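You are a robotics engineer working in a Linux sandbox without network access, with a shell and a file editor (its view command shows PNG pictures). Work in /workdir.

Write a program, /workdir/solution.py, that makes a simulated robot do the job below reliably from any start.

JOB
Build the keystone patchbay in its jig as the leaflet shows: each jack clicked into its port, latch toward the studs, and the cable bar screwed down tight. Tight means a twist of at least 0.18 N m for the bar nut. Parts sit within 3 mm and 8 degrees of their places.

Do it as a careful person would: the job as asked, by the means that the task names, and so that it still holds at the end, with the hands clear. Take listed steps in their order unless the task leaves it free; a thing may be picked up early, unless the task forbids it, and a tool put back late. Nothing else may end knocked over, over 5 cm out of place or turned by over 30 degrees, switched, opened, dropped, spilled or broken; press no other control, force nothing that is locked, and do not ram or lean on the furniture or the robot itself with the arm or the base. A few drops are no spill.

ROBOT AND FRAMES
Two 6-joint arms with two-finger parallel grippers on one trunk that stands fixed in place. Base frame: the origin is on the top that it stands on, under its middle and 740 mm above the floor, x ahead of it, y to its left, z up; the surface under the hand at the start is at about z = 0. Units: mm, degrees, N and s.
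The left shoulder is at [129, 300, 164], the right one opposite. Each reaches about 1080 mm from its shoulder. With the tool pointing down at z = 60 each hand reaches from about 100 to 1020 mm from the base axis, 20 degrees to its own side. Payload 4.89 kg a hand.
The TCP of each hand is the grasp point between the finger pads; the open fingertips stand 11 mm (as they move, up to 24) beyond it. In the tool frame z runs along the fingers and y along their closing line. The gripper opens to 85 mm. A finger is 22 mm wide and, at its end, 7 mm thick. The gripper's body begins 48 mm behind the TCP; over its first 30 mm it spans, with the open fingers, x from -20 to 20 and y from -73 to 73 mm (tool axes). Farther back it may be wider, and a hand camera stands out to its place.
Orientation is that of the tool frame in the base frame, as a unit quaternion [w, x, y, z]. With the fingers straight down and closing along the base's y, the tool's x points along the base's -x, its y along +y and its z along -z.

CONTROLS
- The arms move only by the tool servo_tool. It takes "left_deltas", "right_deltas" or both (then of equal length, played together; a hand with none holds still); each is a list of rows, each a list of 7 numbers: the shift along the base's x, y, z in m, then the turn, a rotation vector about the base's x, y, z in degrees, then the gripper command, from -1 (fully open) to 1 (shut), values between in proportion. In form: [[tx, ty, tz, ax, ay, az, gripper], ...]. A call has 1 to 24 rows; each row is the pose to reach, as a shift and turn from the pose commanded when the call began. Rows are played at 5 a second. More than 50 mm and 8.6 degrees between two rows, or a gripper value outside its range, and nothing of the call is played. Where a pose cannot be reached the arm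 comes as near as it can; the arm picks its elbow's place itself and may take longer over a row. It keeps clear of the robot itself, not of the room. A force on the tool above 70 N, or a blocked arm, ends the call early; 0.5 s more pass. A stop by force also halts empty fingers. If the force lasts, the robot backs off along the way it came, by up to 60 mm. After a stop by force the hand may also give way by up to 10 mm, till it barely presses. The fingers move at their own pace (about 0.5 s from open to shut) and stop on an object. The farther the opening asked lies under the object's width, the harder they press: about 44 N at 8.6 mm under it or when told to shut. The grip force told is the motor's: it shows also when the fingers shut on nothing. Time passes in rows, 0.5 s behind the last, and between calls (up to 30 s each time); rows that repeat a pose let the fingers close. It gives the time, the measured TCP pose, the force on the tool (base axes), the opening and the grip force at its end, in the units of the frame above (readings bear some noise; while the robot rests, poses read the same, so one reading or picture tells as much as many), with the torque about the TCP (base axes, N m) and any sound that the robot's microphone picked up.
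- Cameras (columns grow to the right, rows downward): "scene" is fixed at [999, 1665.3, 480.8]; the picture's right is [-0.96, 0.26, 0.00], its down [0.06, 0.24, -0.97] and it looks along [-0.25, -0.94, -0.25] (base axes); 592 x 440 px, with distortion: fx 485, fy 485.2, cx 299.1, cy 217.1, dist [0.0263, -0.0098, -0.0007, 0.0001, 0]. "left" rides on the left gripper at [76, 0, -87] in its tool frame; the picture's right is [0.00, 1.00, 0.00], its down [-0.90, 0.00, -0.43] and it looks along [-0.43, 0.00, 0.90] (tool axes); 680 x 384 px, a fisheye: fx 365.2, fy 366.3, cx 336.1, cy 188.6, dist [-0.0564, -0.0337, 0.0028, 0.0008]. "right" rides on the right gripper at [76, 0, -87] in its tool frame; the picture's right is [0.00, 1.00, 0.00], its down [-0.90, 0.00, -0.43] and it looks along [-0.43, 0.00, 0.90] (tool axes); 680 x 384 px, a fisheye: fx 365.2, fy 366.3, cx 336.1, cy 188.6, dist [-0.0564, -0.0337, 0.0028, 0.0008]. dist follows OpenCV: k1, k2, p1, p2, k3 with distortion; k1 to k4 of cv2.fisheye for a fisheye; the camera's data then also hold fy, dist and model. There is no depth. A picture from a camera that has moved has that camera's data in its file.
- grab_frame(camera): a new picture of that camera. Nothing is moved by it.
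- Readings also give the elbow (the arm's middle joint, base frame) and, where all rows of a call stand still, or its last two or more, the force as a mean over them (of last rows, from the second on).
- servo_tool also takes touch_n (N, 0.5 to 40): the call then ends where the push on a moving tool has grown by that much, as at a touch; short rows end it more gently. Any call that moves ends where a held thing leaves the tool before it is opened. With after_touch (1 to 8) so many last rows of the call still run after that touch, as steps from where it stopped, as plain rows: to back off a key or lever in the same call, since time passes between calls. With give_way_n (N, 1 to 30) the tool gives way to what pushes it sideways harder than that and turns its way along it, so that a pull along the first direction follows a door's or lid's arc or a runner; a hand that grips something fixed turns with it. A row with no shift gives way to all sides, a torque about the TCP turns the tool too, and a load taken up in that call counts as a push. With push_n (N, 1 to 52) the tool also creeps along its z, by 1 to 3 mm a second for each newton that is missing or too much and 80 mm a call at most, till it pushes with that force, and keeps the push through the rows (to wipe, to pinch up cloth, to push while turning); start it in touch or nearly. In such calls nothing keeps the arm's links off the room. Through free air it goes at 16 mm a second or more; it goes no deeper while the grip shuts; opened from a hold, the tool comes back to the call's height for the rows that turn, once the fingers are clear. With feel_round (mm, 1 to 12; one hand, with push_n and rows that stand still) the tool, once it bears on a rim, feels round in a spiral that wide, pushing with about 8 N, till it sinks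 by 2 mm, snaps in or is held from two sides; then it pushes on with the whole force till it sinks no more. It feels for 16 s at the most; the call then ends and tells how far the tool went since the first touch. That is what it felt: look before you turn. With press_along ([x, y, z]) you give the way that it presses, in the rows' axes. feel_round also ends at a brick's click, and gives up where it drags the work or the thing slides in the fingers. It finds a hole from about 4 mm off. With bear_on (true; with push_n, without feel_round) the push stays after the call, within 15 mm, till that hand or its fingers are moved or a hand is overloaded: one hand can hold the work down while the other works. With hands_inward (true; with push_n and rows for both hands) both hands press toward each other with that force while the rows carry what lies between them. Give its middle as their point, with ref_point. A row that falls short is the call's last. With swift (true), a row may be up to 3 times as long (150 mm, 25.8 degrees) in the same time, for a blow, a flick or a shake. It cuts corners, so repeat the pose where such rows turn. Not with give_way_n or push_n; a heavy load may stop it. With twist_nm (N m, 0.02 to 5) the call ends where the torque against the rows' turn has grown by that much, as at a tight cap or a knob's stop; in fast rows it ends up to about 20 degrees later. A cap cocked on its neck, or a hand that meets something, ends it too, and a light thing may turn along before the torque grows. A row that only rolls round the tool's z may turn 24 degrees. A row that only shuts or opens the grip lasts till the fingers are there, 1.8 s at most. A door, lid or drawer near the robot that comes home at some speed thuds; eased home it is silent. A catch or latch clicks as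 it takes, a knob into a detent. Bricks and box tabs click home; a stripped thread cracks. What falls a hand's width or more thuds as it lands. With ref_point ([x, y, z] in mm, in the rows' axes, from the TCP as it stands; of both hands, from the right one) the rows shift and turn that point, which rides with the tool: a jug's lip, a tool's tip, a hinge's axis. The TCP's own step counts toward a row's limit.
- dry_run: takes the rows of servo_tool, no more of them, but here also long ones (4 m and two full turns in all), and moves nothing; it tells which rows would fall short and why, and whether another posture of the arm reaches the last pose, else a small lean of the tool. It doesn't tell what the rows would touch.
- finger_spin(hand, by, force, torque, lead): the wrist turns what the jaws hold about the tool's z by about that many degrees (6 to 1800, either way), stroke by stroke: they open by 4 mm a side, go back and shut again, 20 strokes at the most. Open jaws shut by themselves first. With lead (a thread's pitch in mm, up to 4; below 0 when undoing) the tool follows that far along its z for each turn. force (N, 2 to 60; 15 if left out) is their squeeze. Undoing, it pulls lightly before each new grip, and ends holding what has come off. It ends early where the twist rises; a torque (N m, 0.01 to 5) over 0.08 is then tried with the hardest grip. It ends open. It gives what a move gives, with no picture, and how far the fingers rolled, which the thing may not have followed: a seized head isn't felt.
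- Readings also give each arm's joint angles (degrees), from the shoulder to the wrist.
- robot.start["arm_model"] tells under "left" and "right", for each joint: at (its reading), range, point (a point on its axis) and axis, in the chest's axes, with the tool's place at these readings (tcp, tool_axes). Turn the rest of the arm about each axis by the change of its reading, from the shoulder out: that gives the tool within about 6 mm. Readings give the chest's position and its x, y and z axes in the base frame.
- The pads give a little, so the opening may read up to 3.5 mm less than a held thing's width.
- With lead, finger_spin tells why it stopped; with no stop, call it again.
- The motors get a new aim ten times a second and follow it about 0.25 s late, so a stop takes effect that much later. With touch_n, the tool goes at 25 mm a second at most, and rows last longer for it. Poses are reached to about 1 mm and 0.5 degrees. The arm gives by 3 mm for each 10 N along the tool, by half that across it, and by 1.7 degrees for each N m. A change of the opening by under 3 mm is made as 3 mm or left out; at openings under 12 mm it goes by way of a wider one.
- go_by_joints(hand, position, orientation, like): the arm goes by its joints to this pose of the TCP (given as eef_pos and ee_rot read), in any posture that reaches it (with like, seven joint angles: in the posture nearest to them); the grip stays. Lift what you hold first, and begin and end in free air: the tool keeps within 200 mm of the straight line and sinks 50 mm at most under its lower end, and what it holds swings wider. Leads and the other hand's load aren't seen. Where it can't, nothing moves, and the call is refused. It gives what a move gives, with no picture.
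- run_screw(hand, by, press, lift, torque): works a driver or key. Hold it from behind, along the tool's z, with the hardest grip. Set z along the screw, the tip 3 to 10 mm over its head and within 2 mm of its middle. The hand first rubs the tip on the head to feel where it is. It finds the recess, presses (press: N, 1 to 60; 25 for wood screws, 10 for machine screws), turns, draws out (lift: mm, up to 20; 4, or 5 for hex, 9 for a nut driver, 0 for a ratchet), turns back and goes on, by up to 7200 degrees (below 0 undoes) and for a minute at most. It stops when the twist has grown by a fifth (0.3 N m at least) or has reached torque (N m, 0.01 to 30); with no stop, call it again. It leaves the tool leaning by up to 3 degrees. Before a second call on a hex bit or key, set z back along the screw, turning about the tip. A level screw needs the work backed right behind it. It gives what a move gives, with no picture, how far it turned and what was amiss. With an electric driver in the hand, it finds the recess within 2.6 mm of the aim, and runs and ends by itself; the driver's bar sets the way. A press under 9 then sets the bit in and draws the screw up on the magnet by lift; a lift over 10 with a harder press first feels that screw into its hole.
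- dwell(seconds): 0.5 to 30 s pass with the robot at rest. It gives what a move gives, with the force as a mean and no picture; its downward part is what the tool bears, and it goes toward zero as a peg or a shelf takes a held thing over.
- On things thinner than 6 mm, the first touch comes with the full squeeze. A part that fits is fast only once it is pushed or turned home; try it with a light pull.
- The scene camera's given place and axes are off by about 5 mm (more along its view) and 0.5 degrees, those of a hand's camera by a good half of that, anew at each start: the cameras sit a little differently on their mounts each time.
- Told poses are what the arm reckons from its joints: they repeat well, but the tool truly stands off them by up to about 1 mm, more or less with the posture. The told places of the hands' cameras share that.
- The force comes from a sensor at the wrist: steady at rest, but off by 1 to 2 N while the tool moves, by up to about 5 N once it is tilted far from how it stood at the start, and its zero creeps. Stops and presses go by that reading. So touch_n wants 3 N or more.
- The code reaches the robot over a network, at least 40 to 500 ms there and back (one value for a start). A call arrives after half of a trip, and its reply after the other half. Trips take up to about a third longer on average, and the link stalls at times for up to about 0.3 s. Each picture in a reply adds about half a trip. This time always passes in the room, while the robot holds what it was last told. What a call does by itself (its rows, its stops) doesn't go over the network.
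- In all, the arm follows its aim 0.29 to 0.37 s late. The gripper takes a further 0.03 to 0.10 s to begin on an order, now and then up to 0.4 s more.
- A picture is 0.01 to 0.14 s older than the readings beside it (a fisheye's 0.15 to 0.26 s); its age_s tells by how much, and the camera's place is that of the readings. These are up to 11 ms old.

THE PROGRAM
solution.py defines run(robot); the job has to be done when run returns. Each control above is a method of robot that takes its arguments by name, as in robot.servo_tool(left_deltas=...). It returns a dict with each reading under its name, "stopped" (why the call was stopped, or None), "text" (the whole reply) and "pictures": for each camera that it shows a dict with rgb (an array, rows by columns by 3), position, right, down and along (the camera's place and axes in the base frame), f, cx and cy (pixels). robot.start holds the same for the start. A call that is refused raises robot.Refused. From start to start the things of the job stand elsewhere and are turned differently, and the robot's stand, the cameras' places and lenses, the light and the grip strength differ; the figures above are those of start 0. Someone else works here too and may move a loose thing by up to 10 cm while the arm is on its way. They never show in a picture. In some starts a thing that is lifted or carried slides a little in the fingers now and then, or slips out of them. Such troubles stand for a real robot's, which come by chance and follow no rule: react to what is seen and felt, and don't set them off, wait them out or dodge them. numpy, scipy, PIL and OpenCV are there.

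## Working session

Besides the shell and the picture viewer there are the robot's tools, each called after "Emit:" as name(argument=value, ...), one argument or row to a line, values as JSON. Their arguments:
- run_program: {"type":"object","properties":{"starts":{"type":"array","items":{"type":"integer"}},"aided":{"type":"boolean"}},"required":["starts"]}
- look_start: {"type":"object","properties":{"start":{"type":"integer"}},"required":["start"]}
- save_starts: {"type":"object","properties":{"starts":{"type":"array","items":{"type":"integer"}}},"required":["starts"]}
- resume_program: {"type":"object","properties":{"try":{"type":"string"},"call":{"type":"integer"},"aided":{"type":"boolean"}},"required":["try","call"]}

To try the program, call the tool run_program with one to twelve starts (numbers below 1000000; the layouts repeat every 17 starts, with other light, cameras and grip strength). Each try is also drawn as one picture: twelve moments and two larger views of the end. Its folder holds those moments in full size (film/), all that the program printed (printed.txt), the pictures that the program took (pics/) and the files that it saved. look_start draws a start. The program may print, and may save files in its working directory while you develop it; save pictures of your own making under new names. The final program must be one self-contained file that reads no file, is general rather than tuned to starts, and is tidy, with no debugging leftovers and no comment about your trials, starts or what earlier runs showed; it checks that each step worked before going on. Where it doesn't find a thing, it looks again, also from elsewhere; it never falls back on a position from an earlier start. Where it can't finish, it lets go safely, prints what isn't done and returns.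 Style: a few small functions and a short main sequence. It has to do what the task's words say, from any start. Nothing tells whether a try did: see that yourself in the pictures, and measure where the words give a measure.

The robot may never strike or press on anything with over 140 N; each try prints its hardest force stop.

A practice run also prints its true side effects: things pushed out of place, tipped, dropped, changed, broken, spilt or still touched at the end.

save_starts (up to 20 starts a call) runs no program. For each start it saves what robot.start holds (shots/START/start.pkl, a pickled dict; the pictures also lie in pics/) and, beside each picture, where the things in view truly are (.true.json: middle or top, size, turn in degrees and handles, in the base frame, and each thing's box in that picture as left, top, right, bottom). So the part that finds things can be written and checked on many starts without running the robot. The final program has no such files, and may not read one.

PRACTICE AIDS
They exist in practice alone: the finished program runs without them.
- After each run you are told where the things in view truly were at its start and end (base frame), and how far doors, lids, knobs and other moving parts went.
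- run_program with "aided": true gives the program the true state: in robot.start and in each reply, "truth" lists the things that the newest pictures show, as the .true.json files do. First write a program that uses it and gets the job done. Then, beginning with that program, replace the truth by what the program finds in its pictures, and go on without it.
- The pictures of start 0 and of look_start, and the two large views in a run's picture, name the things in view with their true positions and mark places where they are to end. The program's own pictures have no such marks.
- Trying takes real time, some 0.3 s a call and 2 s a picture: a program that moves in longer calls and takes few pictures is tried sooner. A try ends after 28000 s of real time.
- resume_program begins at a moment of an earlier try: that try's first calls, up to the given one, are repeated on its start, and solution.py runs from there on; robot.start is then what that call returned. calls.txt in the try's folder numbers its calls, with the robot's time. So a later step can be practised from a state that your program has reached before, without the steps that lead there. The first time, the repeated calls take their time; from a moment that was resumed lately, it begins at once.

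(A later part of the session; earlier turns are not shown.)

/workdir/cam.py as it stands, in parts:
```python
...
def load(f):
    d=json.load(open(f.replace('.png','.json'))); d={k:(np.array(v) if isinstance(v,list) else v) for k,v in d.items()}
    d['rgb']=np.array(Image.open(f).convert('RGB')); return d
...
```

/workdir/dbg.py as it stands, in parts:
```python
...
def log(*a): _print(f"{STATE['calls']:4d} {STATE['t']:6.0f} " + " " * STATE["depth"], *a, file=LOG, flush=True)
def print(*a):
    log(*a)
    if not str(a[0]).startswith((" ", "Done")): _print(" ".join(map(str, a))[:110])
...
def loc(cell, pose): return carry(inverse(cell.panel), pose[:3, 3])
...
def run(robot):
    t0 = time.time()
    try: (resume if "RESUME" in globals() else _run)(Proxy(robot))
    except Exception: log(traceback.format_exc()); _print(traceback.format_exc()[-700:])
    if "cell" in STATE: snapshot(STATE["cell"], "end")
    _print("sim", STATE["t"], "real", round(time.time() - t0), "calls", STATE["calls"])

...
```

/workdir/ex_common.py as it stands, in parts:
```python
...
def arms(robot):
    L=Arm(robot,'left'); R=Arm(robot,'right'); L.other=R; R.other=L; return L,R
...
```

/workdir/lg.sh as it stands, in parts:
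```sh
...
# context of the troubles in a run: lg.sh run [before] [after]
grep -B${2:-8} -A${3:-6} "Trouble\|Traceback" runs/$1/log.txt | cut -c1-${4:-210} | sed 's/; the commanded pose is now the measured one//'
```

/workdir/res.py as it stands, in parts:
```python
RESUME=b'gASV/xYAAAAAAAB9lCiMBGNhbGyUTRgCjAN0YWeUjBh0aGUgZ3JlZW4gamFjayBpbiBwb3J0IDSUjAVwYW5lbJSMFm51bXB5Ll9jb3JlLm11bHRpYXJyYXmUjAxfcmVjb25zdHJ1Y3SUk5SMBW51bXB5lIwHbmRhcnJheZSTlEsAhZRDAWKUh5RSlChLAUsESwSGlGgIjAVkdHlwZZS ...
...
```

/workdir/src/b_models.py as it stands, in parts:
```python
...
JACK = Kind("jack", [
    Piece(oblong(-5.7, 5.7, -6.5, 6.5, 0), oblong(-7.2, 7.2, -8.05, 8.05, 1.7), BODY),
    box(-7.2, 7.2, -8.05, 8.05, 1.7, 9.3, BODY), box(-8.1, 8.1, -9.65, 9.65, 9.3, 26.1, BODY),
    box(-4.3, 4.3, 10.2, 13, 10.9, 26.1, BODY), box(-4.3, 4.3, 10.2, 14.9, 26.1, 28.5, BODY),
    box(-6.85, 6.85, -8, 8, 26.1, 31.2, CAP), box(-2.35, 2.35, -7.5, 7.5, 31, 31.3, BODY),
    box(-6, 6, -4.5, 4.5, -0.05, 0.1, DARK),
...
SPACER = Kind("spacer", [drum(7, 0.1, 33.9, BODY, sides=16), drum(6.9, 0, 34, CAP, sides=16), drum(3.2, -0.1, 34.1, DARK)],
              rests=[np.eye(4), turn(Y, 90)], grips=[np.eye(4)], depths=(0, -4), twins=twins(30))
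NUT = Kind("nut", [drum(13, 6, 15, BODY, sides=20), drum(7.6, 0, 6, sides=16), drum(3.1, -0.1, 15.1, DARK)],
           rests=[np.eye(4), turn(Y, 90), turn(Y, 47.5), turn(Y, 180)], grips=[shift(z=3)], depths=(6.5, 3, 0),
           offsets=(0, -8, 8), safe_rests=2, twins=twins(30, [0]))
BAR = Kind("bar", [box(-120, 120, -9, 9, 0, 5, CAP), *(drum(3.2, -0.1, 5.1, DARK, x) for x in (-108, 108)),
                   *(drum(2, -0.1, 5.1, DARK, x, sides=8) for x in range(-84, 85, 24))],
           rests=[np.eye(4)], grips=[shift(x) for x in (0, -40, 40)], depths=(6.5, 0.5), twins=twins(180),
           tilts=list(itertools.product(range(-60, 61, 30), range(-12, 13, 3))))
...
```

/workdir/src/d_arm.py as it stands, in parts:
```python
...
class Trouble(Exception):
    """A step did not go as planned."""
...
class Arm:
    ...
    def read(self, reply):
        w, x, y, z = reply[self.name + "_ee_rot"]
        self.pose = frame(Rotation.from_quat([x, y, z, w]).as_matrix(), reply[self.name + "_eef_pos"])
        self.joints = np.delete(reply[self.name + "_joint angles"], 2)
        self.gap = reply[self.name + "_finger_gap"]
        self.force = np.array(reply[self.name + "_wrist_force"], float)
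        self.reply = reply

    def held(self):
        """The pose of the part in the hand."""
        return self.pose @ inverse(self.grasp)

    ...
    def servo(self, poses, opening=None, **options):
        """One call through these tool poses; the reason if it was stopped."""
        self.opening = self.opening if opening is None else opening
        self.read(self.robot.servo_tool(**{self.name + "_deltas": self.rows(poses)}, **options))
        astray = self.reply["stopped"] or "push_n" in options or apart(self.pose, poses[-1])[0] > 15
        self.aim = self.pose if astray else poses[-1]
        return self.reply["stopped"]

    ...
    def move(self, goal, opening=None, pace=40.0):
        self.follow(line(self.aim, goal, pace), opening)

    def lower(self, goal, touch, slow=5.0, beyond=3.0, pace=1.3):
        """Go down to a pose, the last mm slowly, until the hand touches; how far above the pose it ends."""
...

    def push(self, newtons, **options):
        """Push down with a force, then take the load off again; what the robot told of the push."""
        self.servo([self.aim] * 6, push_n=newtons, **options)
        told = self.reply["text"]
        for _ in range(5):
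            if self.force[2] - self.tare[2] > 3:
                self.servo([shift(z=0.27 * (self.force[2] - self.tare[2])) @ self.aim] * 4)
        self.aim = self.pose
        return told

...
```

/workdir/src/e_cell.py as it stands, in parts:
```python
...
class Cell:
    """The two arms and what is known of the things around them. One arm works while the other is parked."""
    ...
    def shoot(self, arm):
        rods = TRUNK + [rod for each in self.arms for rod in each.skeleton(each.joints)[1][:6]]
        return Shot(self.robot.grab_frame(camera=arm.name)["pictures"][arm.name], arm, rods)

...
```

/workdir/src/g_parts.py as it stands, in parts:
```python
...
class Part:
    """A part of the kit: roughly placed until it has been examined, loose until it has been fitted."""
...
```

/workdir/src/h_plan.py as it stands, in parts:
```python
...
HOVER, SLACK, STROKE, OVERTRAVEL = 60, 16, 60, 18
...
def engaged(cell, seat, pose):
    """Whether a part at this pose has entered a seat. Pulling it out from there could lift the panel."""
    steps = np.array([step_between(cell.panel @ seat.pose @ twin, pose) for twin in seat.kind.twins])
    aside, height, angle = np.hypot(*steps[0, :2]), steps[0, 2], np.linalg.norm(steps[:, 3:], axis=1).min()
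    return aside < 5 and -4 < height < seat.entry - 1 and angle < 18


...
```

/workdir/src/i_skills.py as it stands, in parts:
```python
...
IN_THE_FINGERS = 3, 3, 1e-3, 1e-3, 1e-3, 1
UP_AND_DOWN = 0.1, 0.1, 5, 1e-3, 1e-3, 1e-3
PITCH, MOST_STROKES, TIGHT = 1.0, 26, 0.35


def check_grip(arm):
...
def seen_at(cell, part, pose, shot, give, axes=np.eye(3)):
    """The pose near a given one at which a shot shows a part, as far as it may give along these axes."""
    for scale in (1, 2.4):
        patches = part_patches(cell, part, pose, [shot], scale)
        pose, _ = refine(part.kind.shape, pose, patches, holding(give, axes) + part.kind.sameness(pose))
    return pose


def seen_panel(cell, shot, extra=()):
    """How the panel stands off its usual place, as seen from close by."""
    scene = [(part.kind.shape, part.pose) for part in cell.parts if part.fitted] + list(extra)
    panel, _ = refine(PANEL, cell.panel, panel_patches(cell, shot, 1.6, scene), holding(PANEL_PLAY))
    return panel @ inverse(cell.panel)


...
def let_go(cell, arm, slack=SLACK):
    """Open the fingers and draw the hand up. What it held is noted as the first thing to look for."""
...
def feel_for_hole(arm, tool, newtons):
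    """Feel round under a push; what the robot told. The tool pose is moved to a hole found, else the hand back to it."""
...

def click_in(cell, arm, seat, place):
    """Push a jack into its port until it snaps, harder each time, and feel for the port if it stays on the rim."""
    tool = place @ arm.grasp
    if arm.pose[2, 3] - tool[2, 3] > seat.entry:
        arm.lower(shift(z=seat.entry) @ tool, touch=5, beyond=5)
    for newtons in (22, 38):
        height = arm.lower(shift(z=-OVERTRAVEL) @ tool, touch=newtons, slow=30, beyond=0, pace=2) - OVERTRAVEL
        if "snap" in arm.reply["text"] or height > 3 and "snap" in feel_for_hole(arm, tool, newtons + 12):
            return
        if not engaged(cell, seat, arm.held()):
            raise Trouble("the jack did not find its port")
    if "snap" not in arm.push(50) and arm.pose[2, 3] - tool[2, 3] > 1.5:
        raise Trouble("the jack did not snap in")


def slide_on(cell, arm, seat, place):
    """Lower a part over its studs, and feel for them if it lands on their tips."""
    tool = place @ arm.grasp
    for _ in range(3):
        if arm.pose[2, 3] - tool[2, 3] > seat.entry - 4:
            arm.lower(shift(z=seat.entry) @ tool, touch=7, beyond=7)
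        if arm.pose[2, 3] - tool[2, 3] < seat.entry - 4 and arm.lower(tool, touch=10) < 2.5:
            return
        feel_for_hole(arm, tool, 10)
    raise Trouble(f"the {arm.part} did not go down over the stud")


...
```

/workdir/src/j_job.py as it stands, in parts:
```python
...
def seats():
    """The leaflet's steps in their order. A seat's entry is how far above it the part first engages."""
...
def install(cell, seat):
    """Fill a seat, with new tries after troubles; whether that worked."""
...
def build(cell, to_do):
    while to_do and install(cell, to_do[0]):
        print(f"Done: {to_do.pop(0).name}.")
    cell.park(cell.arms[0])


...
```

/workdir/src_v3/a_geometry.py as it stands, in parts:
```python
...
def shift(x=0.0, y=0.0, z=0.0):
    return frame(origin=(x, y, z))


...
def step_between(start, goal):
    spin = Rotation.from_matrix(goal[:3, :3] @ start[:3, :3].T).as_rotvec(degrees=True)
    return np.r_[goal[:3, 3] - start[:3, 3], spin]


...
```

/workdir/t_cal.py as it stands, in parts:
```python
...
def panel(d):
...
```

```bash
cd /workdir; cat s5.py; ls v | tail -8; cat src/e_cell.py
```

```text
from dev import *
ims=[]
cell,S=loadtry('runs/033_start26',560,span=32)
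print(sorted(S))
for k in (535,539,554,557,560,571,575,587):
    if k in S:
        p=Patch(S[k],carry(cell.panel,(12,-4.8,25)) if k!=535 else carry(cell.panel,(0,72,25)),(110,110),3.6); ims.append(p.rgb)
tile(ims,4,'v/a.png')
cell,S=loadtry('runs/033_start44',779,span=70); print(sorted(S))
tile([S[k].rgb for k in (709,713,773,776,779,782)],2,'v/b.png')
a0.png
a1.png
a1_0.9.png
a1_1.2.png
a2.2_0.9.png
a2.2_1.2.png
b.png
h.png


# ---------------------------------------------------------------- getting about

PARKED = {"left": np.array([-160, -5, 98, 93, 90, -100.0]), "right": np.array([-35, -5, 98, 93, 90, 0.0])}
WIDE_BERTH = np.array([15, 25])
DICE = np.random.default_rng(0)
CLUTTER_TOP = 45.0
TABLE = (-3000, -3000, -100), (3000, 3000, 0)
BOARD = (-340, -100, 0), (340, 240, BOARD_TOP)
LEAFLET = shift(0, 240) @ turn(X, -35), ((-255, 0, 0), (255, 150, 335))
RESTS = [((x - 8, 109, 0), (x + 8, 151, REST_TOP)) for x in (-63, 63)]
LEADS = (-590, -112, 0), (-374, 30, 5)
FIXTURES = [((-127, -27, 0), (127, 27, PANEL_TOP)), *RESTS, LEADS,
            *(((x - 12, y - 10, 0), (x + 12, y + 10, 14.3)) for x in (-121.5, 121.5) for y in (-23.5, 23.5)),
            *(((x - 3, y - 3, 0), (x + 3, y + 3, STUD_TOP)) for x, y in STUDS),
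            *(((x - 13, y - 14, 0), (x + 13, y + 14, 13)) for x in (-285, -215, 230, 290) for y in (-25, 45)),
            *(((x - 4, 126, 0), (x + 4, 134, 21)) for x in (-250, -190, 190, 255))]


def viewing(target, yaw, lean, distance):
    """The tool pose that puts a point in the middle of the hand's picture."""
    camera = pointing((0, 0, 0), yaw, lean) @ CAMERA_MOUNT
    return pointing(target - distance * camera[:3, 2] - camera[:3, 3], yaw, lean)


def waypoints(arm, goal, count):
    """Joint angles to pass on the way to a goal: above both ends, drawn up, scattered about those, and near the line."""
    def solved(poses):
        return [joints for joints in map(arm.solve, poses) if joints is not None]

    ends = np.array([arm.joints, goal])
    start, end = (arm.skeleton(joints)[0] for joints in ends)
    stops = solved(shift(z=rise) @ pose for pose in (start, end) for rise in (0, 25, 70, 190))
    stops += [np.r_[swing, PARKED[arm.name][1:5], roll] for swing, roll in ends[:, ::5]]
    scatter = DICE.choice(stops, count) + DICE.normal(0, (30, 15, 15, 15, 8, 0), (count, 6))
    scatter[::2, 5] = DICE.uniform(*sorted(ends[:, 5]), count // 2)
    poses = [arm.skeleton(joints)[0] for joints in scatter]
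    for along, lean, roll in np.clip(DICE.uniform(-0.3, 1.3, (count * bool(arm.part), 3)), 0, 1):
        axes = arm.skeleton(ends[0] + (ends[1] - ends[0]) * np.r_[[lean] * 5, roll])[0][:3, :3]
        poses.append(frame(axes, (start + along * (end - start))[:3, 3] + DICE.normal((0, 0, 15), (50, 50, 15))))
    return stops + solved(poses)


class Cell:
    """The two arms and what is known of the things around them. One arm works while the other is parked."""

    def __init__(self, robot):
        self.robot, self.panel, self.parts, self.shunned, self.phantoms = robot, None, [], [], []
        self.arms = [Arm(robot, name) for name in PARKED]

    def room(self, without=None, floor=CLUTTER_TOP):
        """What to keep clear of, with the table raised or sunk to this floor."""
        boxes = [(shift(z=floor), TABLE)]
        if self.panel is not None:
            boxes += [(shift(z=min(floor, 0)) @ self.panel, BOARD), (self.panel @ LEAFLET[0], LEAFLET[1])]
            boxes += [(self.panel, corners) for corners in FIXTURES]
        return Room(boxes + [part.box() for part in self.parts if part is not without])

    def idle_rods(self, arm):
        other = next(other for other in self.arms if other is not arm)
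        return other.skeleton(PARKED[other.name])[1]

    def routes(self, arm, goal, hand, count):
        """Clear ways to these joint angles by some of so many waypoints, the best first. A part is kept low."""
        other = next(other for other in self.arms if other is not arm)
        around = hand, self.room(), other.skeleton(other.joints)[1]
        least = np.min([arm.clearances(joints, *around) - 3 for joints in (arm.joints, goal)] + [(5, 10)], axis=0)

        def closeness(start, end):
            total = 0
            for joints in DICE.permutation(np.linspace(start, end, int(np.abs(end - start).max() / 3) + 2)):
                margins = arm.clearances(joints, *around)
                if (margins < least).any():
                    return np.inf
                total += np.maximum(WIDE_BERTH - margins, 0).sum() / 16
            return total

        stops = [stop for stop in waypoints(arm, goal, count) if (arm.clearances(stop, *around) >= least).all()]
        stops, tried = np.array([arm.joints, goal, *stops]), set()
        points = np.array([arm.skeleton(stop)[0][:3, 3] for stop in stops]) * (1, 1, 2) * bool(arm.part)
        costs = 3 + np.abs(stops[:, None] - stops).max(-1) / 5 + np.linalg.norm(points[:, None] - points, axis=-1) / 4
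        for _ in range(20 * count):
            lengths, before = csgraph.dijkstra(costs, indices=0, return_predecessors=True)
            if np.isinf(lengths[1]):
                return
            way = [(before[1], 1)]
            while way[0][0]:
                way.insert(0, (before[way[0][0]], way[0][0]))
            leg = min(set(way) - tried, key=min, default=None)
            if leg:
                tried.add(leg)
                costs[leg] += closeness(*stops[list(leg)])
            else:
                yield [joints for start, end in way for joints in arm.swing(stops[start], stops[end])]
                costs[tuple(zip(*way))] += 40

    def way(self, arm, goal, gap, then=()):
        """Tool poses on a clear way to these joint angles, which the robot can follow and go on from to some more."""
        paths = (path for count in (50, 150, 400) for path in self.routes(arm, goal, arm.balls(gap), count))
        for path in itertools.islice(paths, 0 if goal is None else 5):
            poses = [arm.skeleton(joints)[0] for joints in path]
            if arm.rehearse([*poses, *then]):
                return poses
        raise Trouble(f"the {arm.name} arm finds no clear way")

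    def park(self, arm):
        if np.abs(arm.joints - PARKED[arm.name]).max() > 3:
            arm.follow(self.way(arm, PARKED[arm.name], arm.gap))

    def go(self, arm, pose, opening=None, then=()):
        """Park the other arm, then take this one through free air to a tool pose."""
        self.park(next(other for other in self.arms if other is not arm))
        self.arms.sort(key=lambda other: other is not arm)
        arm.follow(self.way(arm, arm.solve(pose), max(arm.gap, opening or 0), then), opening)

    @contextlib.contextmanager
    def trying(self, arm, tool):
        """Remember a tool pose as one to avoid if what is done here ends in trouble."""
        self.shunned.append((arm, tool))
        yield
        self.shunned.pop()

    def shoot(self, arm):
        rods = TRUNK + [rod for each in self.arms for rod in each.skeleton(each.joints)[1][:6]]
        return Shot(self.robot.grab_frame(camera=arm.name)["pictures"][arm.name], arm, rods)

    def viewpoints(self, target, distance, arms, yaw, unlike):
        """Arms and tool poses with a free view of a point, the handiest and most unlike some shots first."""
        room, found = self.room(), []
        for arm, way, lean in itertools.product(arms, range(0, 360, 30), (0, -25, 18, -45)):
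            pose = viewing(target, way, lean, distance)
            joints = arm.solve(pose)
            if joints is None:
                continue
            idle = self.idle_rods(arm)
            margins = arm.clearances(joints, hand_balls(85), room, idle)
            eye = (pose @ CAMERA_MOUNT)[:3, 3]
            sight = rod_balls([(target + 50 * Z, eye, 25)])
            if min(*margins, rod_distance(sight, TRUNK + idle + arm.skeleton(joints)[1][:5])) > 0:
                cost = np.maximum(WIDE_BERTH - margins, 0).sum() * 4 + abs(lean) + 70 * arms.index(arm)
                cost += np.abs(joints - arm.joints).max() / 4 if yaw is None else abs((way - yaw + 180) % 360 - 180)
                for shot in unlike:
                    cost += 400 * max(0.7 - np.linalg.norm(unit(eye - target) - unit(shot.pose[:3, 3] - target)), 0)
                found.append((cost, arm, pose))
        return [choice[1:] for choice in sorted(found, key=lambda choice: choice[0])]

    def look(self, target, distance, arms=None, yaw=None, unlike=()):
        """A picture of a point from about this far, if possible with the hand turned to this yaw."""
        for farther in (0, 60, 140):
            for arm, pose in self.viewpoints(target, distance + farther, arms or list(self.arms), yaw, unlike)[:3]:
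                with contextlib.suppress(Trouble):
                    self.go(arm, pose, 85)
                    return self.shoot(arm)
        raise Trouble("no hand gets a view of that place")

    def two_looks(self, target, distance):
        first = self.look(target, distance)
        return [first, self.look(target, distance, unlike=[first])]
```

```bash
cd /workdir; cat st1.py; python3 st1.py 027 030 033 | cut -c1-200 | tail -140
```

```text
import glob,re,sys,collections
for f in sorted(sum((glob.glob(f'runs/{p}*/log.txt') for p in sys.argv[1:]),[])):
    out=[];cur=[];arm=''
    for l in open(f):
        if 'LOCATE' in l: cur=[]; jack='jack' in l; name=l.split()[-1]
        if 'MOVE' in l: arm=l.split()[4][0].upper()
        m=re.search(r"servo_ \{'(touch_n|push_n)': (\d+)(.*?)\} z ([\d.]+) F \[.*, (.*?)\]",l)
        if m and jack and int(m[2]) in (5,22,34,38,50): cur.append(f"{m[2]}{'f'*('feel' in m[3])}@{m[4]}"+'!'*('snap' in l))
        if 'seated' in l and cur: cur.append('h'+re.findall(r'-?[\d.]+',l.split('[')[1])[2])
        if ('Done' in l or 'Trouble' in l) and cur: out.append(f"p{name}{arm}:"+' '.join(cur)); cur=[]
    print(f[5:16],' | '.join(out))
027_start20 p1L:5@52.8 22@47.4! h-0.7 | p2L:5@55.0 22@54.0 34f@47.0! h0.3 | p3L:5@53.6 22@47.4! h-0.1 | p7R:5@54.7 22@48.9! h0.1 | p4R:5@53.2 22@46.8! h-0.6 | p8R:5@54.1 22@47.9! h0.3 | p6R:5@53.5 22@
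027_start21 p1L:5@55.0 22@53.7 34f@41.4! h0.4
027_start22 p1L:5@56.5 22@54.3 34f@51.1 | p1L:5@54.3 22@47.7! h0. | p2R:5@53.5 22@47.0! h-0.3 | p3R:5@55.8 22@54.4 34f@41.1! h-0. | p7R:5@53.4 22@47.1! h-0.6 | p4R:5@54.0 22@47.4! h-0.3 | p8R:5@53.7 2
027_start23 p1L:5@54.1 22@50.3 38@41.4! h-0.2 | p2L:5@54.1 22@47.9! h-0.4 | p3L:5@54.0 22@47.6! h-0.1 | p7R:5@53.7 22@47.5! h-0.4 | p4R:5@53.6 22@47.6! h0.8 | p8R:5@54.8 22@48.9 38@47.8! h0.2 | p6R:5@
030_start21 p1L:5@53.2 22@47.5! h-0.4 | p2R:5@54.8 22@54.1 34f@45.0! h0.4 | p3R:5@54.1 22@47.5! h0.2 | p4R:5@53.7 22@47.4! h0.1 | p8R:5@54.1 22@47.4! h-0.6 | p6R:5@54.5 22@47.6! h0.9 | p5R:5@53.0 22@4
030_start24 p1L:5@53.2 22@47.6! h-0.5 | p2R:5@54.0 22@47.4! h-0.4 | p3R:5@54.5 22@48.0! h-0.1 | p7R:5@53.5 22@47.6! h-0.8 | p6R:5@54.7 22@47.3! h-0.3 | p5R:5@53.8 22@47.5! h0.4
030_start25 p1L:5@53.9 22@47.9! h0.8 | p2L:5@54.0 22@48.0! h-0.1 | p3L:5@53.7 22@47.4! h-0. | p4R:5@55.5 22@47.1! h0.3 | p8R:5@53.3 22@47.5! h-0.5 | p6R:5@54.6 22@48.6! h1.4 | p5R:5@54.0 22@47.9! h1.3
030_start27 p1L:5@56.4 22@50.2! h-0.4 | p2R:5@53.6 22@47.5! h-0.1 | p3R:5@54.2 22@49.1! h1.2 | p7R:5@54.7 22@48.0! h-0.6 | p4R:5@55.7 22@47.3! h0.9 | p8R:5@53.8 22@48.6 38@46.4! h-0.2 | p6R:5@53.8 22@
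033_start26 p1L:5@54.3 22@49.5 38@42.0! h-0.2 | p2L:5@53.5 22@47.5! h0. | p3R:5@53.8 22@47.5! h0. | p7R:5@54.0 22@47.8! h-0.5 | p4R:5@54.0 22@47.9! h1.1 | p8R:5@53.3 22@47.5! h0.6 | p6R:5@53.8 22@47.1
033_start34 p1L:5@53.0 22@47.2! h-0.2 | p2L:5@52.7 22@46.8! h-0.4 | p3R:5@56.7 22@50.9! h1.1 | p7R:5@54.0 22@47.3! h-0.3 | p4R:5@55.7 22@50.7 38@45.8! h1.3 | p8R:5@54.1 22@48.1! h-0.2 | p6R:5@54.4 22@
033_start35 p1L:5@53.5 22@50.2 34f@45.1! h-0.5 | p2L:5@53.8 22@49.4! h-0.1 | p3R:5@53.7 22@47.3! h-0.2 | p7R:5@53.7 22@47.0! h-0.2 | p4R:5@53.6 22@47.1! h0.1 | p8R:5@54.0 22@47.2! h0.3 | p6R:5@53.3 22
033_start36 p1L:5@56.3 22@50.7! h-0.3 | p2L:5@53.2 22@48.9 38@46.7! h-0.2 | p3R:5@54.3 22@47.4! h0.1 | p7R:5@54.5 22@47.9! h0.7 | p4R:5@55.6 22@50.0 38@47.8! h1.7 | p8R:5@54.1 22@47.3! h0.2 | p6R:5@53
033_start41 p1R:5@54.2 22@48.0! h0.7 | p2R:5@54.2 22@47.4! h0.5 | p3R:5@54.0 22@47.7! h-0.2 | p7R:5@53.8 22@47.7! h0.7 | p4R:5@53.4 22@47.2! h-0.7 | p8R:5@53.7 22@47.1! h-0.2 | p6R:5@53.9 22@47.5! h0.
033_start44 p1R:5@53.9 22@48.9! h0.2 | p2R:5@54.0 22@49.2 38@47.3! h0.1 | p3R:5@53.8 22@48.4! h-1.3 | p7R:5@53.4 22@47.4! h0.1 | p4R:5@53.2 22@46.9! h-0.4 | p8R:5@54.7 22@49.4 38@47.4! h0.5 | p6R:5@53
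033_start45 p1L:5@55.3 22@49.8 38@41.7! h0. | p2L:5@53.1 22@47.5! h-0.1 | p3R:5@54.1 22@47.8! h0.4 | p7R:5@53.4 22@47.5! h0. | p4R:5@53.7 22@47.0! h-0.3 | p8R:5@53.6 22@48.4! h-0.4 | p6R:5@53.5 22@47.
033_start46 p1L:5@53.3 22@47.8! h-0.1 | p2L:5@54.0 22@49.7 38@40.6! h-0.1 | p3R:5@54.2 22@48.3! h0.9 | p7R:5@53.9 22@47.0! h0.8 | p4R:5@53.5 22@47.4! h0.4 | p8R:5@53.7 22@46.8! h0.9 | p6R:5@54.3 22@47
```

```bash
cd /workdir; cp -r src src_v4; cat > bench_jack.py <<'EOF'

def resume(robot):
    import base64
    m, model, shot = pickle.loads(base64.b64decode(RESUME)); robot.start = dict(model, **robot.start); cell = Cell(robot); STATE["calls"] = 541; STATE["cell"] = cell
    cell.panel = m["panel"]; cell.arms.sort(key=lambda a: a.name != shot["name"])
    for a in cell.arms: a.mount_error, a.wood, *_ = m["arms"][a.name]
    for n, c, pose, score, ex, flat, fit_ in m["parts"]:
        p = Part({k.name: k for k in (JACK, NUT, SPACER, BAR)}[n], c, pose, score); p.examined, p.flat, p.fitted = ex, flat, fit_; cell.parts.append(p)
    seat = [s for s in seats() if s.name == m["tag"]][0]; arm = cell.arms[0]
    part = min((p for p in cell.parts if p.colour == "white" and p.kind is JACK), key=lambda p: np.linalg.norm(loc(cell, p.pose)[:2] - (0, 72))); cell.parts.remove(part)
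    arm.part, arm.grasp, arm.opening, arm.tare = part, shot["grasp"], 0, arm.force
    place = shift(z=-seat.entry - 4) @ arm.held()
    log("bench", step_between(cell.panel @ seat.pose, place), loc(cell, place))
    if any(OFFSET):
        place = shift(*cell.panel[:3, :3] @ np.r_[OFFSET, 0]) @ place
        arm.move(shift(z=seat.entry + 4) @ place @ arm.grasp)
    try:
        globals().get("EXPERIMENT", seat.fit)(cell, arm, seat, place)
        let_go(cell, arm); log("FIRST GO OK")
    except Trouble as t:
        log("Trouble", t); let_go(cell, arm)
        install(cell, seat)
EOF
cat > mkbench.py <<'EOF'
import pickle,sys,base64,os
shots,marks=pickle.load(open('runs/033_start26/data.pkl','rb'))
m=[m for m in marks if m['call']==517][-1]; st=pickle.load(open('shots/0/start.pkl','rb')); s=[s for s in shots if s['call']==539][0]
open('res.py','w').write('\nRESUME=%r\nOFFSET=%s\n'%(base64.b64encode(pickle.dumps((m,{'arm_model':st['arm_model']},dict(name=s['name'],grasp=s['grasp'])))),sys.argv[1]))
os.system('./build.sh dbg.py res.py bench_jack.py '+' '.join(sys.argv[2:]))
EOF
python3 - <<'EOF'
import re
p='src/i_skills.py'; s=open(p).read()
old=s[s.index("def click_in("):s.index("def slide_on(")]
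new='''def click_in(cell, arm, seat, place):
    """Push a jack into its port until it snaps: harder each time, feeling for the port on the rim, at last rocking."""
    tool = place @ arm.grasp
    if arm.pose[2, 3] - tool[2, 3] > seat.entry:
        arm.lower(shift(z=seat.entry) @ tool, touch=5, beyond=5)
    for newtons in (22, 38):
        height = arm.lower(shift(z=-OVERTRAVEL) @ tool, touch=newtons, slow=30, beyond=0, pace=2) - OVERTRAVEL
        if "snap" in arm.reply["text"] or height > 3 and "snap" in feel_for_hole(arm, tool, newtons + 12):
            return
        if not engaged(cell, seat, arm.held()):
            raise Trouble("the jack did not find its port")
    for newtons in (35, 50):
        if "snap" in arm.push(newtons, ROCKING):
            return
    raise Trouble("the jack did not snap in")


'''
s=s.replace(old,new)
s=s.replace("PITCH, MOST_STROKES, TIGHT = 1.0, 26, 0.35\n","PITCH, MOST_STROKES, TIGHT = 1.0, 26, 0.35\nROCKING = [(3 * np.sin(angle), 1.5 * np.sin(2 * angle)) for angle in np.linspace(0, 2 * np.pi, 18)]\n")
open(p,'w').write(s)
p='src/d_arm.py'; s=open(p).read()
s=s.replace('''    def push(self, newtons, **options):
        """Push down with a force, then take the load off again; what the robot told of the push."""
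        self.servo([self.aim] * 6, push_n=newtons, **options)
''','''    def push(self, newtons, sideways=(), **options):
        """Push down with a force, also through some shifts across the tool, then ease off; what the robot told."""
        self.servo([self.aim] * 6 + [self.aim @ shift(*step) for step in sideways], push_n=newtons, **options)
''')
open(p,'w').write(s)
EOF
grep -n "def shift" -A4 src/a_geometry.py; python3 mkbench.py "(0,0)"
```

```text
27:def shift(x=0.0, y=0.0, z=0.0):
28-    return frame(origin=(x, y, z))
29-
30-
31-def turn(axis, degrees=1.0):
```

Emit:
resume_program(
  try="033_start26",
  call=541,
  aided=true,
)

```text
start 26: the program ran to its end; ended at 1193 s after 5 calls; force stops 0; side effects: none; picture: runs/034_start26/film.png
truly, at the start (base frame, mm): spacer tube middle [598.0, 365.0, 25.0], turned -76.0 degrees; spacer tube middle [515.0, 478.0, 25.0], turned -64.0 degrees; cable bar middle [390.0, 284.0, 23.0], turned -135.0 degrees; panel jack middle [556.0, 378.0, 17.0], turned 127.0 degrees; panel jack middle [125.0, 259.0, 17.0], turned 2.0 degrees; panel jack middle [502.0, 343.0, 17.0], turned 77.0 degrees; panel jack middle [249.0, 55.0, 17.0], turned -69.0 degrees; panel jack middle [419.0, 387.0, 17.0], turned 151.0 degrees; panel jack middle [388.0, 523.0, 17.0], turned -103.0 degrees; panel jack middle [230.0, 156.0, 17.0], turned 136.0 degrees; panel jack middle [156.0, 124.0, 17.0], turned 5.0 degrees; bar nut middle [377.0, 197.0, 16.0], turned 117.0 degrees; bar nut middle [327.0, 149.0, 16.0], turned -47.0 degrees; patchbay leaflet middle [537.0, 105.0, 133.0], turned -135.0 degrees; blue network lead middle [567.0, 749.0, 3.0]; white network lead middle [616.0, 700.0, 3.0]
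truly, at the end (base frame, mm): spacer tube middle [598.0, 365.0, 25.0], turned -76.0 degrees; spacer tube middle [515.0, 478.0, 25.0], turned -64.0 degrees; cable bar middle [391.0, 284.0, 23.0], turned -135.0 degrees; panel jack middle [357.0, 437.0, 24.0], turned -135.0 degrees; panel jack middle [340.0, 421.0, 24.0], turned -135.0 degrees; panel jack middle [323.0, 404.0, 25.0], turned -136.0 degrees; panel jack middle [238.0, 319.0, 25.0], turned -135.0 degrees; panel jack middle [288.0, 370.0, 25.0], turned -135.0 degrees; panel jack middle [272.0, 353.0, 25.0], turned -135.0 degrees; panel jack middle [255.0, 336.0, 24.0], turned -135.0 degrees; panel jack middle [306.0, 387.0, 25.0], turned -135.0 degrees; bar nut middle [377.0, 197.0, 16.0], turned 117.0 degrees; bar nut middle [328.0, 149.0, 16.0], turned -47.0 degrees; keystone panel middle [299.0, 376.0, 35.0], turned -135.0 degrees; patchbay kit board middle [348.0, 327.0, 10.0], turned -135.0 degrees; patchbay leaflet middle [537.0, 105.0, 133.0], turned -135.0 degrees
sim 1193.1 real 32 calls 546
```

```bash
cd /workdir; cut -c1-260 runs/034_start26/log.txt | sed 's/; the commanded pose is now the measured one//'
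```

```text
 541      0  bench [ 0.9  0.5 -0.1  0.2 -0.1  0. ] [11.  -1.9 24.2]
 542   1181    servo_ {'touch_n': 5} z 56.3 F [-1.0, -0.7, 0.2] Tz -0.01 gap 24.8 touch
 543   1184    servo_ {'touch_n': 22} z 56.3 F [-1.4, -0.4, 0.7] Tz 0.0 gap 24.8 touch
 544   1190    servo_ {'push_n': 34, 'feel_round': 3} z 47.6 F [-0.8, -0.2, 0.9] Tz 0.0 gap 24.8 stopped in row 6 (right hand): it sank and bears again, or is held from two sides heard: snap
 546   1193  FIRST GO OK
```

```bash
cd /workdir; cat > ex_probe.py <<'EOF'

def EXPERIMENT(cell, arm, seat, place):
    # map the capture range: light touch at a grid of offsets
    for dy in (-3, -2, -1, 0, 1):
        row = []
        for dx in (-1, 0, 1, 2, 3):
            tool = shift(*cell.panel[:3, :3] @ np.r_[dx, dy, 0]) @ place @ arm.grasp
            arm.move(shift(z=seat.entry + 4) @ tool)
            arm.lower(shift(z=seat.entry) @ tool, touch=4, beyond=5)
            row.append(arm.pose[2, 3] - tool[2, 3])
            arm.servo([shift(z=seat.entry + 4) @ tool] * 4)
        log("GRID dy", dy, np.array(row))
        print("dy", dy, np.array(row))
    raise SystemExit
EOF
sed -i 's/except Exception: log/except SystemExit: pass\n    except Exception: log/' dbg.py; python3 mkbench.py "(0,0)" ex_probe.py
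```

```text
(no output)
```

Emit:
resume_program(
  try="033_start26",
  call=541,
  aided=true,
)

```text
start 26: the program ran to its end; ended at 1309 s after 75 calls; force stops 0; side effects: pp jack4 is still touched; picture: runs/035_start26/film.png
truly, at the start (base frame, mm): spacer tube middle [598.0, 365.0, 25.0], turned -76.0 degrees; spacer tube middle [515.0, 478.0, 25.0], turned -64.0 degrees; cable bar middle [390.0, 284.0, 23.0], turned -135.0 degrees; panel jack middle [556.0, 378.0, 17.0], turned 127.0 degrees; panel jack middle [125.0, 259.0, 17.0], turned 2.0 degrees; panel jack middle [502.0, 343.0, 17.0], turned 77.0 degrees; panel jack middle [249.0, 55.0, 17.0], turned -69.0 degrees; panel jack middle [419.0, 387.0, 17.0], turned 151.0 degrees; panel jack middle [388.0, 523.0, 17.0], turned -103.0 degrees; panel jack middle [230.0, 156.0, 17.0], turned 136.0 degrees; panel jack middle [156.0, 124.0, 17.0], turned 5.0 degrees; bar nut middle [377.0, 197.0, 16.0], turned 117.0 degrees; bar nut middle [327.0, 149.0, 16.0], turned -47.0 degrees; patchbay leaflet middle [537.0, 105.0, 133.0], turned -135.0 degrees; blue network lead middle [567.0, 749.0, 3.0]; white network lead middle [616.0, 700.0, 3.0]
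truly, at the end (base frame, mm): spacer tube middle [598.0, 365.0, 25.0], turned -76.0 degrees; spacer tube middle [515.0, 478.0, 25.0], turned -64.0 degrees; cable bar middle [391.0, 284.0, 23.0], turned -135.0 degrees; panel jack middle [357.0, 437.0, 24.0], turned -135.0 degrees; panel jack middle [340.0, 420.0, 24.0], turned -135.0 degrees; panel jack middle [323.0, 403.0, 25.0], turned -136.0 degrees; panel jack middle [238.0, 318.0, 25.0], turned -135.0 degrees; panel jack middle [289.0, 368.0, 37.0], turned -135.0 degrees; panel jack middle [272.0, 353.0, 25.0], turned -135.0 degrees; panel jack middle [255.0, 335.0, 24.0], turned -135.0 degrees; panel jack middle [306.0, 386.0, 25.0], turned -135.0 degrees; bar nut middle [377.0, 197.0, 16.0], turned 117.0 degrees; bar nut middle [328.0, 149.0, 16.0], turned -47.0 degrees; keystone panel middle [299.0, 376.0, 35.0], turned -135.0 degrees; patchbay kit board middle [348.0, 327.0, 10.0], turned -135.0 degrees; patchbay leaflet middle [537.0, 105.0, 133.0], turned -135.0 degrees
dy -3 [9.3 9.2 9.  9.3 9.1]
dy -2 [9.  9.3 9.  7.4 7.8]
dy -1 [9.  9.1 9.1 7.6 7.5]
dy 0 [9.  9.  7.4 8.  7.4]
dy 1 [9.1 9.  8.4 8.  8.1]
sim 1308.9 real 329 calls 616
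```

```bash
cd /workdir; cat > ex_probe2.py <<'EOF'

def EXPERIMENT(cell, arm, seat, place):
    for rise in (seat.entry + 4, seat.entry + 10, 30, 60):
        arm.move(shift(z=rise) @ place @ arm.grasp)
        shot = cell.shoot(arm)
        for t in STATE["truth"]:
            if "centre" in t and ("panel" in t["name"]): log(t["name"], t["centre"], loc(cell, shift(*t["centre"])), {k: v for k, v in t.items() if k not in ("name", "centre", "box", "size")})
        log("held est", loc(cell, arm.held()), "tcp", loc(cell, arm.pose))
        p = seen_at(cell, arm.part, arm.held(), shot, IN_THE_FINGERS, arm.pose[:3, :3]); log("seen jack", loc(cell, p))
        q = seen_panel(cell, shot, [(seat.kind.shape, arm.held())]); log("seen panel", loc(cell, q @ cell.panel))
    raise SystemExit
EOF
python3 mkbench.py "(0,0)" ex_probe2.py; cat src/f_panel.py
```

```text
# ---------------------------------------------------------------- finding the panel

ON_THE_FLAT = 30, 30, 1e-3, 1e-3, 1e-3, 30
MOUNT_PLAY = 3, 3, 3, 0.1, 0.1, 0.1


def plane(xs, ys, step, z=0.0):
    x, y = np.meshgrid(np.arange(*xs, step), np.arange(*ys, step))
    return np.stack([x, y, np.full(x.shape, z)], -1)


def spot_panel(shot):
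    """How much something in a shot looks like the dark panel near the edge of its board, and its pose."""
    def shades(rgb):
        light = np.log(rgb + 8)
        return np.stack([light[..., 1], 2 * (light[..., 0] - light[..., 2])], -1).astype(np.float32)

    points = plane((-400, 1100), (-1100, 1100), 4, BOARD_TOP)
    rgb, seen = shot.top_view(points)
    view, found = shades(np.where(seen[..., None], rgb, rgb[seen].mean(0))), []
    for yaw in range(0, 360, 4):
        x, y, _ = np.moveaxis(carry(turn(Z, -yaw), plane((-160, 161), (-160, 161), 4)), -1, 0)
        pattern = np.where((y > BOARD[0][1])[..., None], (200, 164, 115), (165, 170, 168))
        pattern[(abs(x) < 128) & (abs(y) < 28)] = 60
        _, match, _, (column, row) = cv2.minMaxLoc(cv2.matchTemplate(view, shades(pattern), cv2.TM_CCOEFF_NORMED))
        found.append((match, shift(*points[row + 40, column + 40, :2]) @ turn(Z, yaw)))
    return max(found, key=lambda choice: choice[0])


def panel_patches(cell, shot, scale, extra=()):
    scene = [([box(*np.ravel(BOARD, "F"))], cell.panel), *extra]
    patches = [Patch(shot, carry(cell.panel, (x, 0, PANEL_TOP)), (95, 90 + 10 / scale), scale, scene, cell.panel[:3, 0])
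               for x in (-95, 0, 95)]
    return [patch for patch in patches if patch.inside.mean() > 0.4]


def find_panel(cell):
    """Look down on the table from high up until the panel is seen."""
    for bearing in (45, 0, -45, 90, -90):
        target = carry(turn(Z, bearing), (540, 0, 0))
        with contextlib.suppress(Trouble):
            arm = next(arm for arm in cell.arms if (arm.side > 0) == (bearing > 0))
            cell.go(arm, viewing(target, bearing, -25, 560))
            shot = cell.shoot(arm)
            match, pose = spot_panel(shot)
            if match > 0.55:
                cell.panel = pose
                for scale in (0.3, 0.5):
                    cell.panel, _ = refine(PANEL, cell.panel, panel_patches(cell, shot, scale), holding(ON_THE_FLAT))
                return
    raise Trouble("the panel was not found")


def adjust_mount(cell, arm, shots, scale):
    """Make the panel's pose and the camera's seat on the hand agree with all of the shots; the misfit left."""
    for _ in range(12):
        normal, misfits = linalg.block_diag(holding(ON_THE_FLAT), holding(MOUNT_PLAY)), []
        pull = -normal @ np.r_[np.zeros(6), step_between(np.eye(4), arm.mount_error)]
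        for shot in shots:
            axes, lever = shot.pose[:3, :3], cell.panel[:3, 3] - shot.pose[:3, 3]
            seeming = np.c_[np.eye(6), -np.kron(np.eye(2), axes)]
            seeming[:3, 9:] = np.radians(np.cross(lever, axes.T)).T
            for patch in panel_patches(cell, shot, scale):
                misfit, patch_normal, patch_pull = patch.compare(PANEL, cell.panel)
                normal, pull = normal + seeming.T @ patch_normal @ seeming, pull + seeming.T @ patch_pull
                misfits.append(misfit / patch.inside.mean())
        step = 1.3 * np.linalg.solve(normal, pull)
        cell.panel, arm.mount_error = nudged(cell.panel, step[:6]), arm.mount_error @ nudged(np.eye(4), step[6:])
        if np.abs(step).max() < 0.06 / scale:
            break
    return np.mean(misfits)


def calibrate(cell, arm, shots):
    """Learn from views of the panel how an arm's camera sits and how the wooden board looks to it."""
    rough, results = cell.panel, []
    for coarsest in (0.25, 0.35, 0.5):
        cell.panel, arm.mount_error = rough, np.eye(4)
        misfits = [adjust_mount(cell, arm, shots, scale) for scale in (coarsest, 0.7, 1.4)]
        results.append((misfits[-1], cell.panel, arm.mount_error))
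    _, cell.panel, arm.mount_error = min(results, key=lambda result: result[0])
    views = [shot.top_view(carry(cell.panel, plane((-330, 330), (-90, 230), 5, BOARD_TOP))) for shot in shots]
    arm.wood = np.median(np.vstack([rgb[seen] for rgb, seen in views]), axis=0)


def get_bearings(cell):
    """Find the panel, and set both hand cameras true by it."""
    for arm in cell.arms:
        arm.move(shift(z=370 - arm.pose[2, 3]) @ arm.pose)
    find_panel(cell)
    for arm in list(cell.arms):
        target, facing = carry(cell.panel, (-50 * arm.side, 0, PANEL_TOP)), heading(cell.panel[:, 0])
        views = (0, 260), (90, 200), (180, 260), (270, 200)
        calibrate(cell, arm, [cell.look(target, distance, [arm], facing + yaw) for yaw, distance in views])
```

Emit:
resume_program(
  try="033_start26",
  call=541,
  aided=true,
)

```text
start 26: the program ran to its end; ended at 1189 s after 8 calls; force stops 0; side effects: pp jack4 is still touched; picture: runs/036_start26/film.png
truly, at the start (base frame, mm): spacer tube middle [598.0, 365.0, 25.0], turned -76.0 degrees; spacer tube middle [515.0, 478.0, 25.0], turned -64.0 degrees; cable bar middle [390.0, 284.0, 23.0], turned -135.0 degrees; panel jack middle [556.0, 378.0, 17.0], turned 127.0 degrees; panel jack middle [125.0, 259.0, 17.0], turned 2.0 degrees; panel jack middle [502.0, 343.0, 17.0], turned 77.0 degrees; panel jack middle [249.0, 55.0, 17.0], turned -69.0 degrees; panel jack middle [419.0, 387.0, 17.0], turned 151.0 degrees; panel jack middle [388.0, 523.0, 17.0], turned -103.0 degrees; panel jack middle [230.0, 156.0, 17.0], turned 136.0 degrees; panel jack middle [156.0, 124.0, 17.0], turned 5.0 degrees; bar nut middle [377.0, 197.0, 16.0], turned 117.0 degrees; bar nut middle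 [327.0, 149.0, 16.0], turned -47.0 degrees; patchbay leaflet middle [537.0, 105.0, 133.0], turned -135.0 degrees; blue network lead middle [567.0, 749.0, 3.0]; white network lead middle [616.0, 700.0, 3.0]
truly, at the end (base frame, mm): spacer tube middle [598.0, 365.0, 25.0], turned -76.0 degrees; spacer tube middle [515.0, 478.0, 25.0], turned -64.0 degrees; cable bar middle [390.0, 284.0, 23.0], turned -135.0 degrees; panel jack middle [357.0, 437.0, 24.0], turned -135.0 degrees; panel jack middle [340.0, 420.0, 24.0], turned -135.0 degrees; panel jack middle [323.0, 404.0, 25.0], turned -136.0 degrees; panel jack middle [238.0, 319.0, 25.0], turned -135.0 degrees; panel jack middle [291.0, 371.0, 84.0], turned -135.0 degrees; panel jack middle [272.0, 353.0, 25.0], turned -135.0 degrees; panel jack middle [255.0, 335.0, 24.0], turned -135.0 degrees; panel jack middle [306.0, 387.0, 25.0], turned -135.0 degrees; bar nut middle [377.0, 197.0, 16.0], turned 117.0 degrees; bar nut middle [328.0, 149.0, 16.0], turned -47.0 degrees; keystone panel middle [299.0, 376.0, 35.0], turned -135.0 degrees; patchbay kit board middle [348.0, 327.0, 10.0], turned -135.0 degrees; patchbay leaflet middle [537.0, 105.0, 133.0], turned -135.0 degrees
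sim 1188.9 real 29 calls 549
```

```bash
cd /workdir; cut -c1-220 runs/036_start26/log.txt
```

```text
 541      0  bench [ 0.9  0.5 -0.1  0.2 -0.1  0. ] [11.  -1.9 24.2]
 543   1181  held gap 24.8 | panel jack true-est [ 1.3  1.3 -0.4] tilt 1 est 0
 543   1181  panel jack [357.0, 437.0, 24.0] [-84.1  -1.7  23.9] {'yaw': -135.0, 'tilt': 0, 'foot_top_z': [8.0, 40.0]}
 543   1181  panel jack [340.0, 420.0, 24.0] [-60.1  -1.7  23.9] {'yaw': -135.0, 'tilt': 1, 'foot_top_z': [8.0, 40.0]}
 543   1181  panel jack [323.0, 404.0, 25.0] [-36.7  -2.5  25. ] {'yaw': -136.0, 'tilt': 2, 'foot_top_z': [8.0, 41.0]}
 543   1181  panel jack [238.0, 319.0, 25.0] [83.5 -2.7 25.1] {'yaw': -135.0, 'tilt': 1, 'foot_top_z': [8.0, 41.0]}
 543   1181  panel jack [291.0, 371.0, 36.0] [ 9.2 -1.8 36. ] {'yaw': -135.0, 'tilt': 1, 'foot_top_z': [20.0, 52.0]}
 543   1181  panel jack [272.0, 353.0, 25.0] [35.4 -2.6 25. ] {'yaw': -135.0, 'tilt': 2, 'foot_top_z': [8.0, 41.0]}
 543   1181  panel jack [255.0, 335.0, 24.0] [60.1 -1.9 24.1] {'yaw': -135.0, 'tilt': 0, 'foot_top_z': [8.0, 40.0]}
 543   1181  panel jack [306.0, 387.0, 25.0] [-12.7  -2.5  25. ] {'yaw': -135.0, 'tilt': 2, 'foot_top_z': [8.0, 41.0]}
 543   1181  keystone panel [299.0, 376.0, 35.0] [ 0.   0.3 35. ] {'yaw': -135.0, 'tilt': 0, 'foot_top_z': [8.0, 62.0]}
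 543   1181  held est [11.1 -1.8 36.4] tcp [10.7 -2.3 59.5]
 543   1181  seen_at [ 0.7  0.6  0.  -0.  -0.   0.3] | panel jack true-est [ 0.6  0.7 -0.4] tilt 1 est 0
 543   1181  seen jack [10.2 -1.7 36.4]
 543   1181  panel [ 1.2  0.4  0.  -0.   0.   0.3]
 543   1181  seen panel [-1.1  0.6 -0. ]
 545   1184  held gap 24.8 | panel jack true-est [ 1.   0.8 -0.7] tilt 1 est 0
 545   1184  panel jack [357.0, 437.0, 24.0] [-84.1  -1.7  23.9] {'yaw': -135.0, 'tilt': 0, 'foot_top_z': [8.0, 40.0]}
 545   1184  panel jack [340.0, 420.0, 24.0] [-60.1  -1.7  23.9] {'yaw': -135.0, 'tilt': 1, 'foot_top_z': [8.0, 40.0]}
 545   1184  panel jack [323.0, 404.0, 25.0] [-36.7  -2.5  25. ] {'yaw': -136.0, 'tilt': 2, 'foot_top_z': [8.0, 41.0]}
 545   1184  panel jack [238.0, 319.0, 25.0] [83.5 -2.7 25.1] {'yaw': -135.0, 'tilt': 1, 'foot_top_z': [8.0, 41.0]}
 545   1184  panel jack [291.0, 370.0, 42.0] [ 9.9 -1.1 42. ] {'yaw': -135.0, 'tilt': 1, 'foot_top_z': [26.0, 58.0]}
 545   1184  panel jack [272.0, 353.0, 25.0] [35.4 -2.6 25. ] {'yaw': -135.0, 'tilt': 2, 'foot_top_z': [8.0, 41.0]}
 545   1184  panel jack [255.0, 335.0, 24.0] [60.1 -1.9 24.1] {'yaw': -135.0, 'tilt': 0, 'foot_top_z': [8.0, 40.0]}
 545   1184  panel jack [306.0, 387.0, 25.0] [-12.7  -2.5  25. ] {'yaw': -135.0, 'tilt': 2, 'foot_top_z': [8.0, 41.0]}
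 545   1184  keystone panel [299.0, 376.0, 35.0] [ 0.   0.3 35. ] {'yaw': -135.0, 'tilt': 0, 'foot_top_z': [8.0, 62.0]}
 545   1184  held est [11.2 -1.2 42.7] tcp [10.9 -1.7 65.8]
 545   1184  seen_at [ 0.2  0.9  0.  -0.  -0.   0.4] | panel jack true-est [ 0.8 -0.1 -0.7] tilt 1 est 0
 545   1184  seen jack [10.4 -1.8 42.7]
 545   1184  panel [ 1.9  1.3 -0.  -0.   0.   0.3]
 545   1184  seen panel [-2.3  0.4 -0. ]
 547   1186  held gap 24.8 | panel jack true-est [ 1.   1.5 -0.7] tilt 1 est 0
 547   1186  panel jack [357.0, 437.0, 24.0] [-84.1  -1.7  23.9] {'yaw': -135.0, 'tilt': 0, 'foot_top_z': [8.0, 40.0]}
 547   1186  panel jack [340.0, 420.0, 24.0] [-60.1  -1.7  23.9] {'yaw': -135.0, 'tilt': 1, 'foot_top_z': [8.0, 40.0]}
 547   1186  panel jack [323.0, 404.0, 25.0] [-36.7  -2.5  25. ] {'yaw': -136.0, 'tilt': 2, 'foot_top_z': [9.0, 41.0]}
 547   1186  panel jack [238.0, 319.0, 25.0] [83.5 -2.7 25.1] {'yaw': -135.0, 'tilt': 1, 'foot_top_z': [8.0, 41.0]}
 547   1186  panel jack [291.0, 371.0, 54.0] [ 9.2 -1.8 54. ] {'yaw': -135.0, 'tilt': 1, 'foot_top_z': [38.0, 70.0]}
 547   1186  panel jack [272.0, 353.0, 25.0] [35.4 -2.6 25. ] {'yaw': -135.0, 'tilt': 2, 'foot_top_z': [8.0, 41.0]}
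 547   1186  panel jack [255.0, 335.0, 24.0] [60.1 -1.9 24.1] {'yaw': -135.0, 'tilt': 0, 'foot_top_z': [8.0, 40.0]}
 547   1186  panel jack [306.0, 387.0, 25.0] [-12.7  -2.5  25. ] {'yaw': -135.0, 'tilt': 2, 'foot_top_z': [8.0, 41.0]}
 547   1186  keystone panel [299.0, 376.0, 35.0] [ 0.   0.3 35. ] {'yaw': -135.0, 'tilt': 0, 'foot_top_z': [8.0, 62.0]}
 547   1186  held est [11.  -1.5 54.7] tcp [10.6 -1.9 77.8]
 547   1186  seen_at [ 0.1  0.7  0.  -0.  -0.   0.9] | panel jack true-est [ 0.9  0.9 -0.7] tilt 1 est 0
 547   1186  seen jack [10.4 -1.8 54.7]
 547   1186  panel [ 2.3  1.6 -0.  -0.   0.   0.1]
 547   1186  seen panel [-2.7  0.5 -0. ]
 549   1189  held gap 24.8 | panel jack true-est [ 0.9  1.4 -0.7] tilt 1 est 0
 549   1189  panel jack [357.0, 437.0, 24.0] [-84.1  -1.7  23.9] {'yaw': -135.0, 'tilt': 0, 'foot_top_z': [8.0, 40.0]}
 549   1189  panel jack [340.0, 420.0, 24.0] [-60.1  -1.7  23.9] {'yaw': -135.0, 'tilt': 1, 'foot_top_z': [8.0, 40.0]}
 549   1189  panel jack [323.0, 404.0, 25.0] [-36.7  -2.5  25. ] {'yaw': -136.0, 'tilt': 2, 'foot_top_z': [9.0, 41.0]}
 549   1189  panel jack [238.0, 319.0, 25.0] [83.5 -2.7 25.1] {'yaw': -135.0, 'tilt': 1, 'foot_top_z': [8.0, 41.0]}
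 549   1189  panel jack [291.0, 371.0, 84.0] [ 9.2 -1.8 84. ] {'yaw': -135.0, 'tilt': 1, 'foot_top_z': [68.0, 100.0]}
 549   1189  panel jack [272.0, 353.0, 25.0] [35.4 -2.6 25. ] {'yaw': -135.0, 'tilt': 2, 'foot_top_z': [8.0, 41.0]}
 549   1189  panel jack [255.0, 335.0, 24.0] [60.1 -1.9 24.1] {'yaw': -135.0, 'tilt': 0, 'foot_top_z': [8.0, 40.0]}
 549   1189  panel jack [306.0, 387.0, 25.0] [-12.7  -2.5  25. ] {'yaw': -135.0, 'tilt': 2, 'foot_top_z': [8.0, 41.0]}
 549   1189  keystone panel [299.0, 376.0, 35.0] [ 0.   0.3 35. ] {'yaw': -135.0, 'tilt': 0, 'foot_top_z': [8.0, 62.0]}
 549   1189  held est [10.8 -1.5 84.7] tcp [ 10.5  -1.9 107.8]
 549   1189  seen_at [-0.2  0.3  0.  -0.  -0.   0.8] | panel jack true-est [ 1.   1.2 -0.7] tilt 1 est 0
 549   1189  seen jack [10.7 -1.8 84.7]
 549   1189  panel [ 1.  -0.2 -0.  -0.   0.   0. ]
 549   1189  seen panel [-0.6  0.8 -0. ]
```

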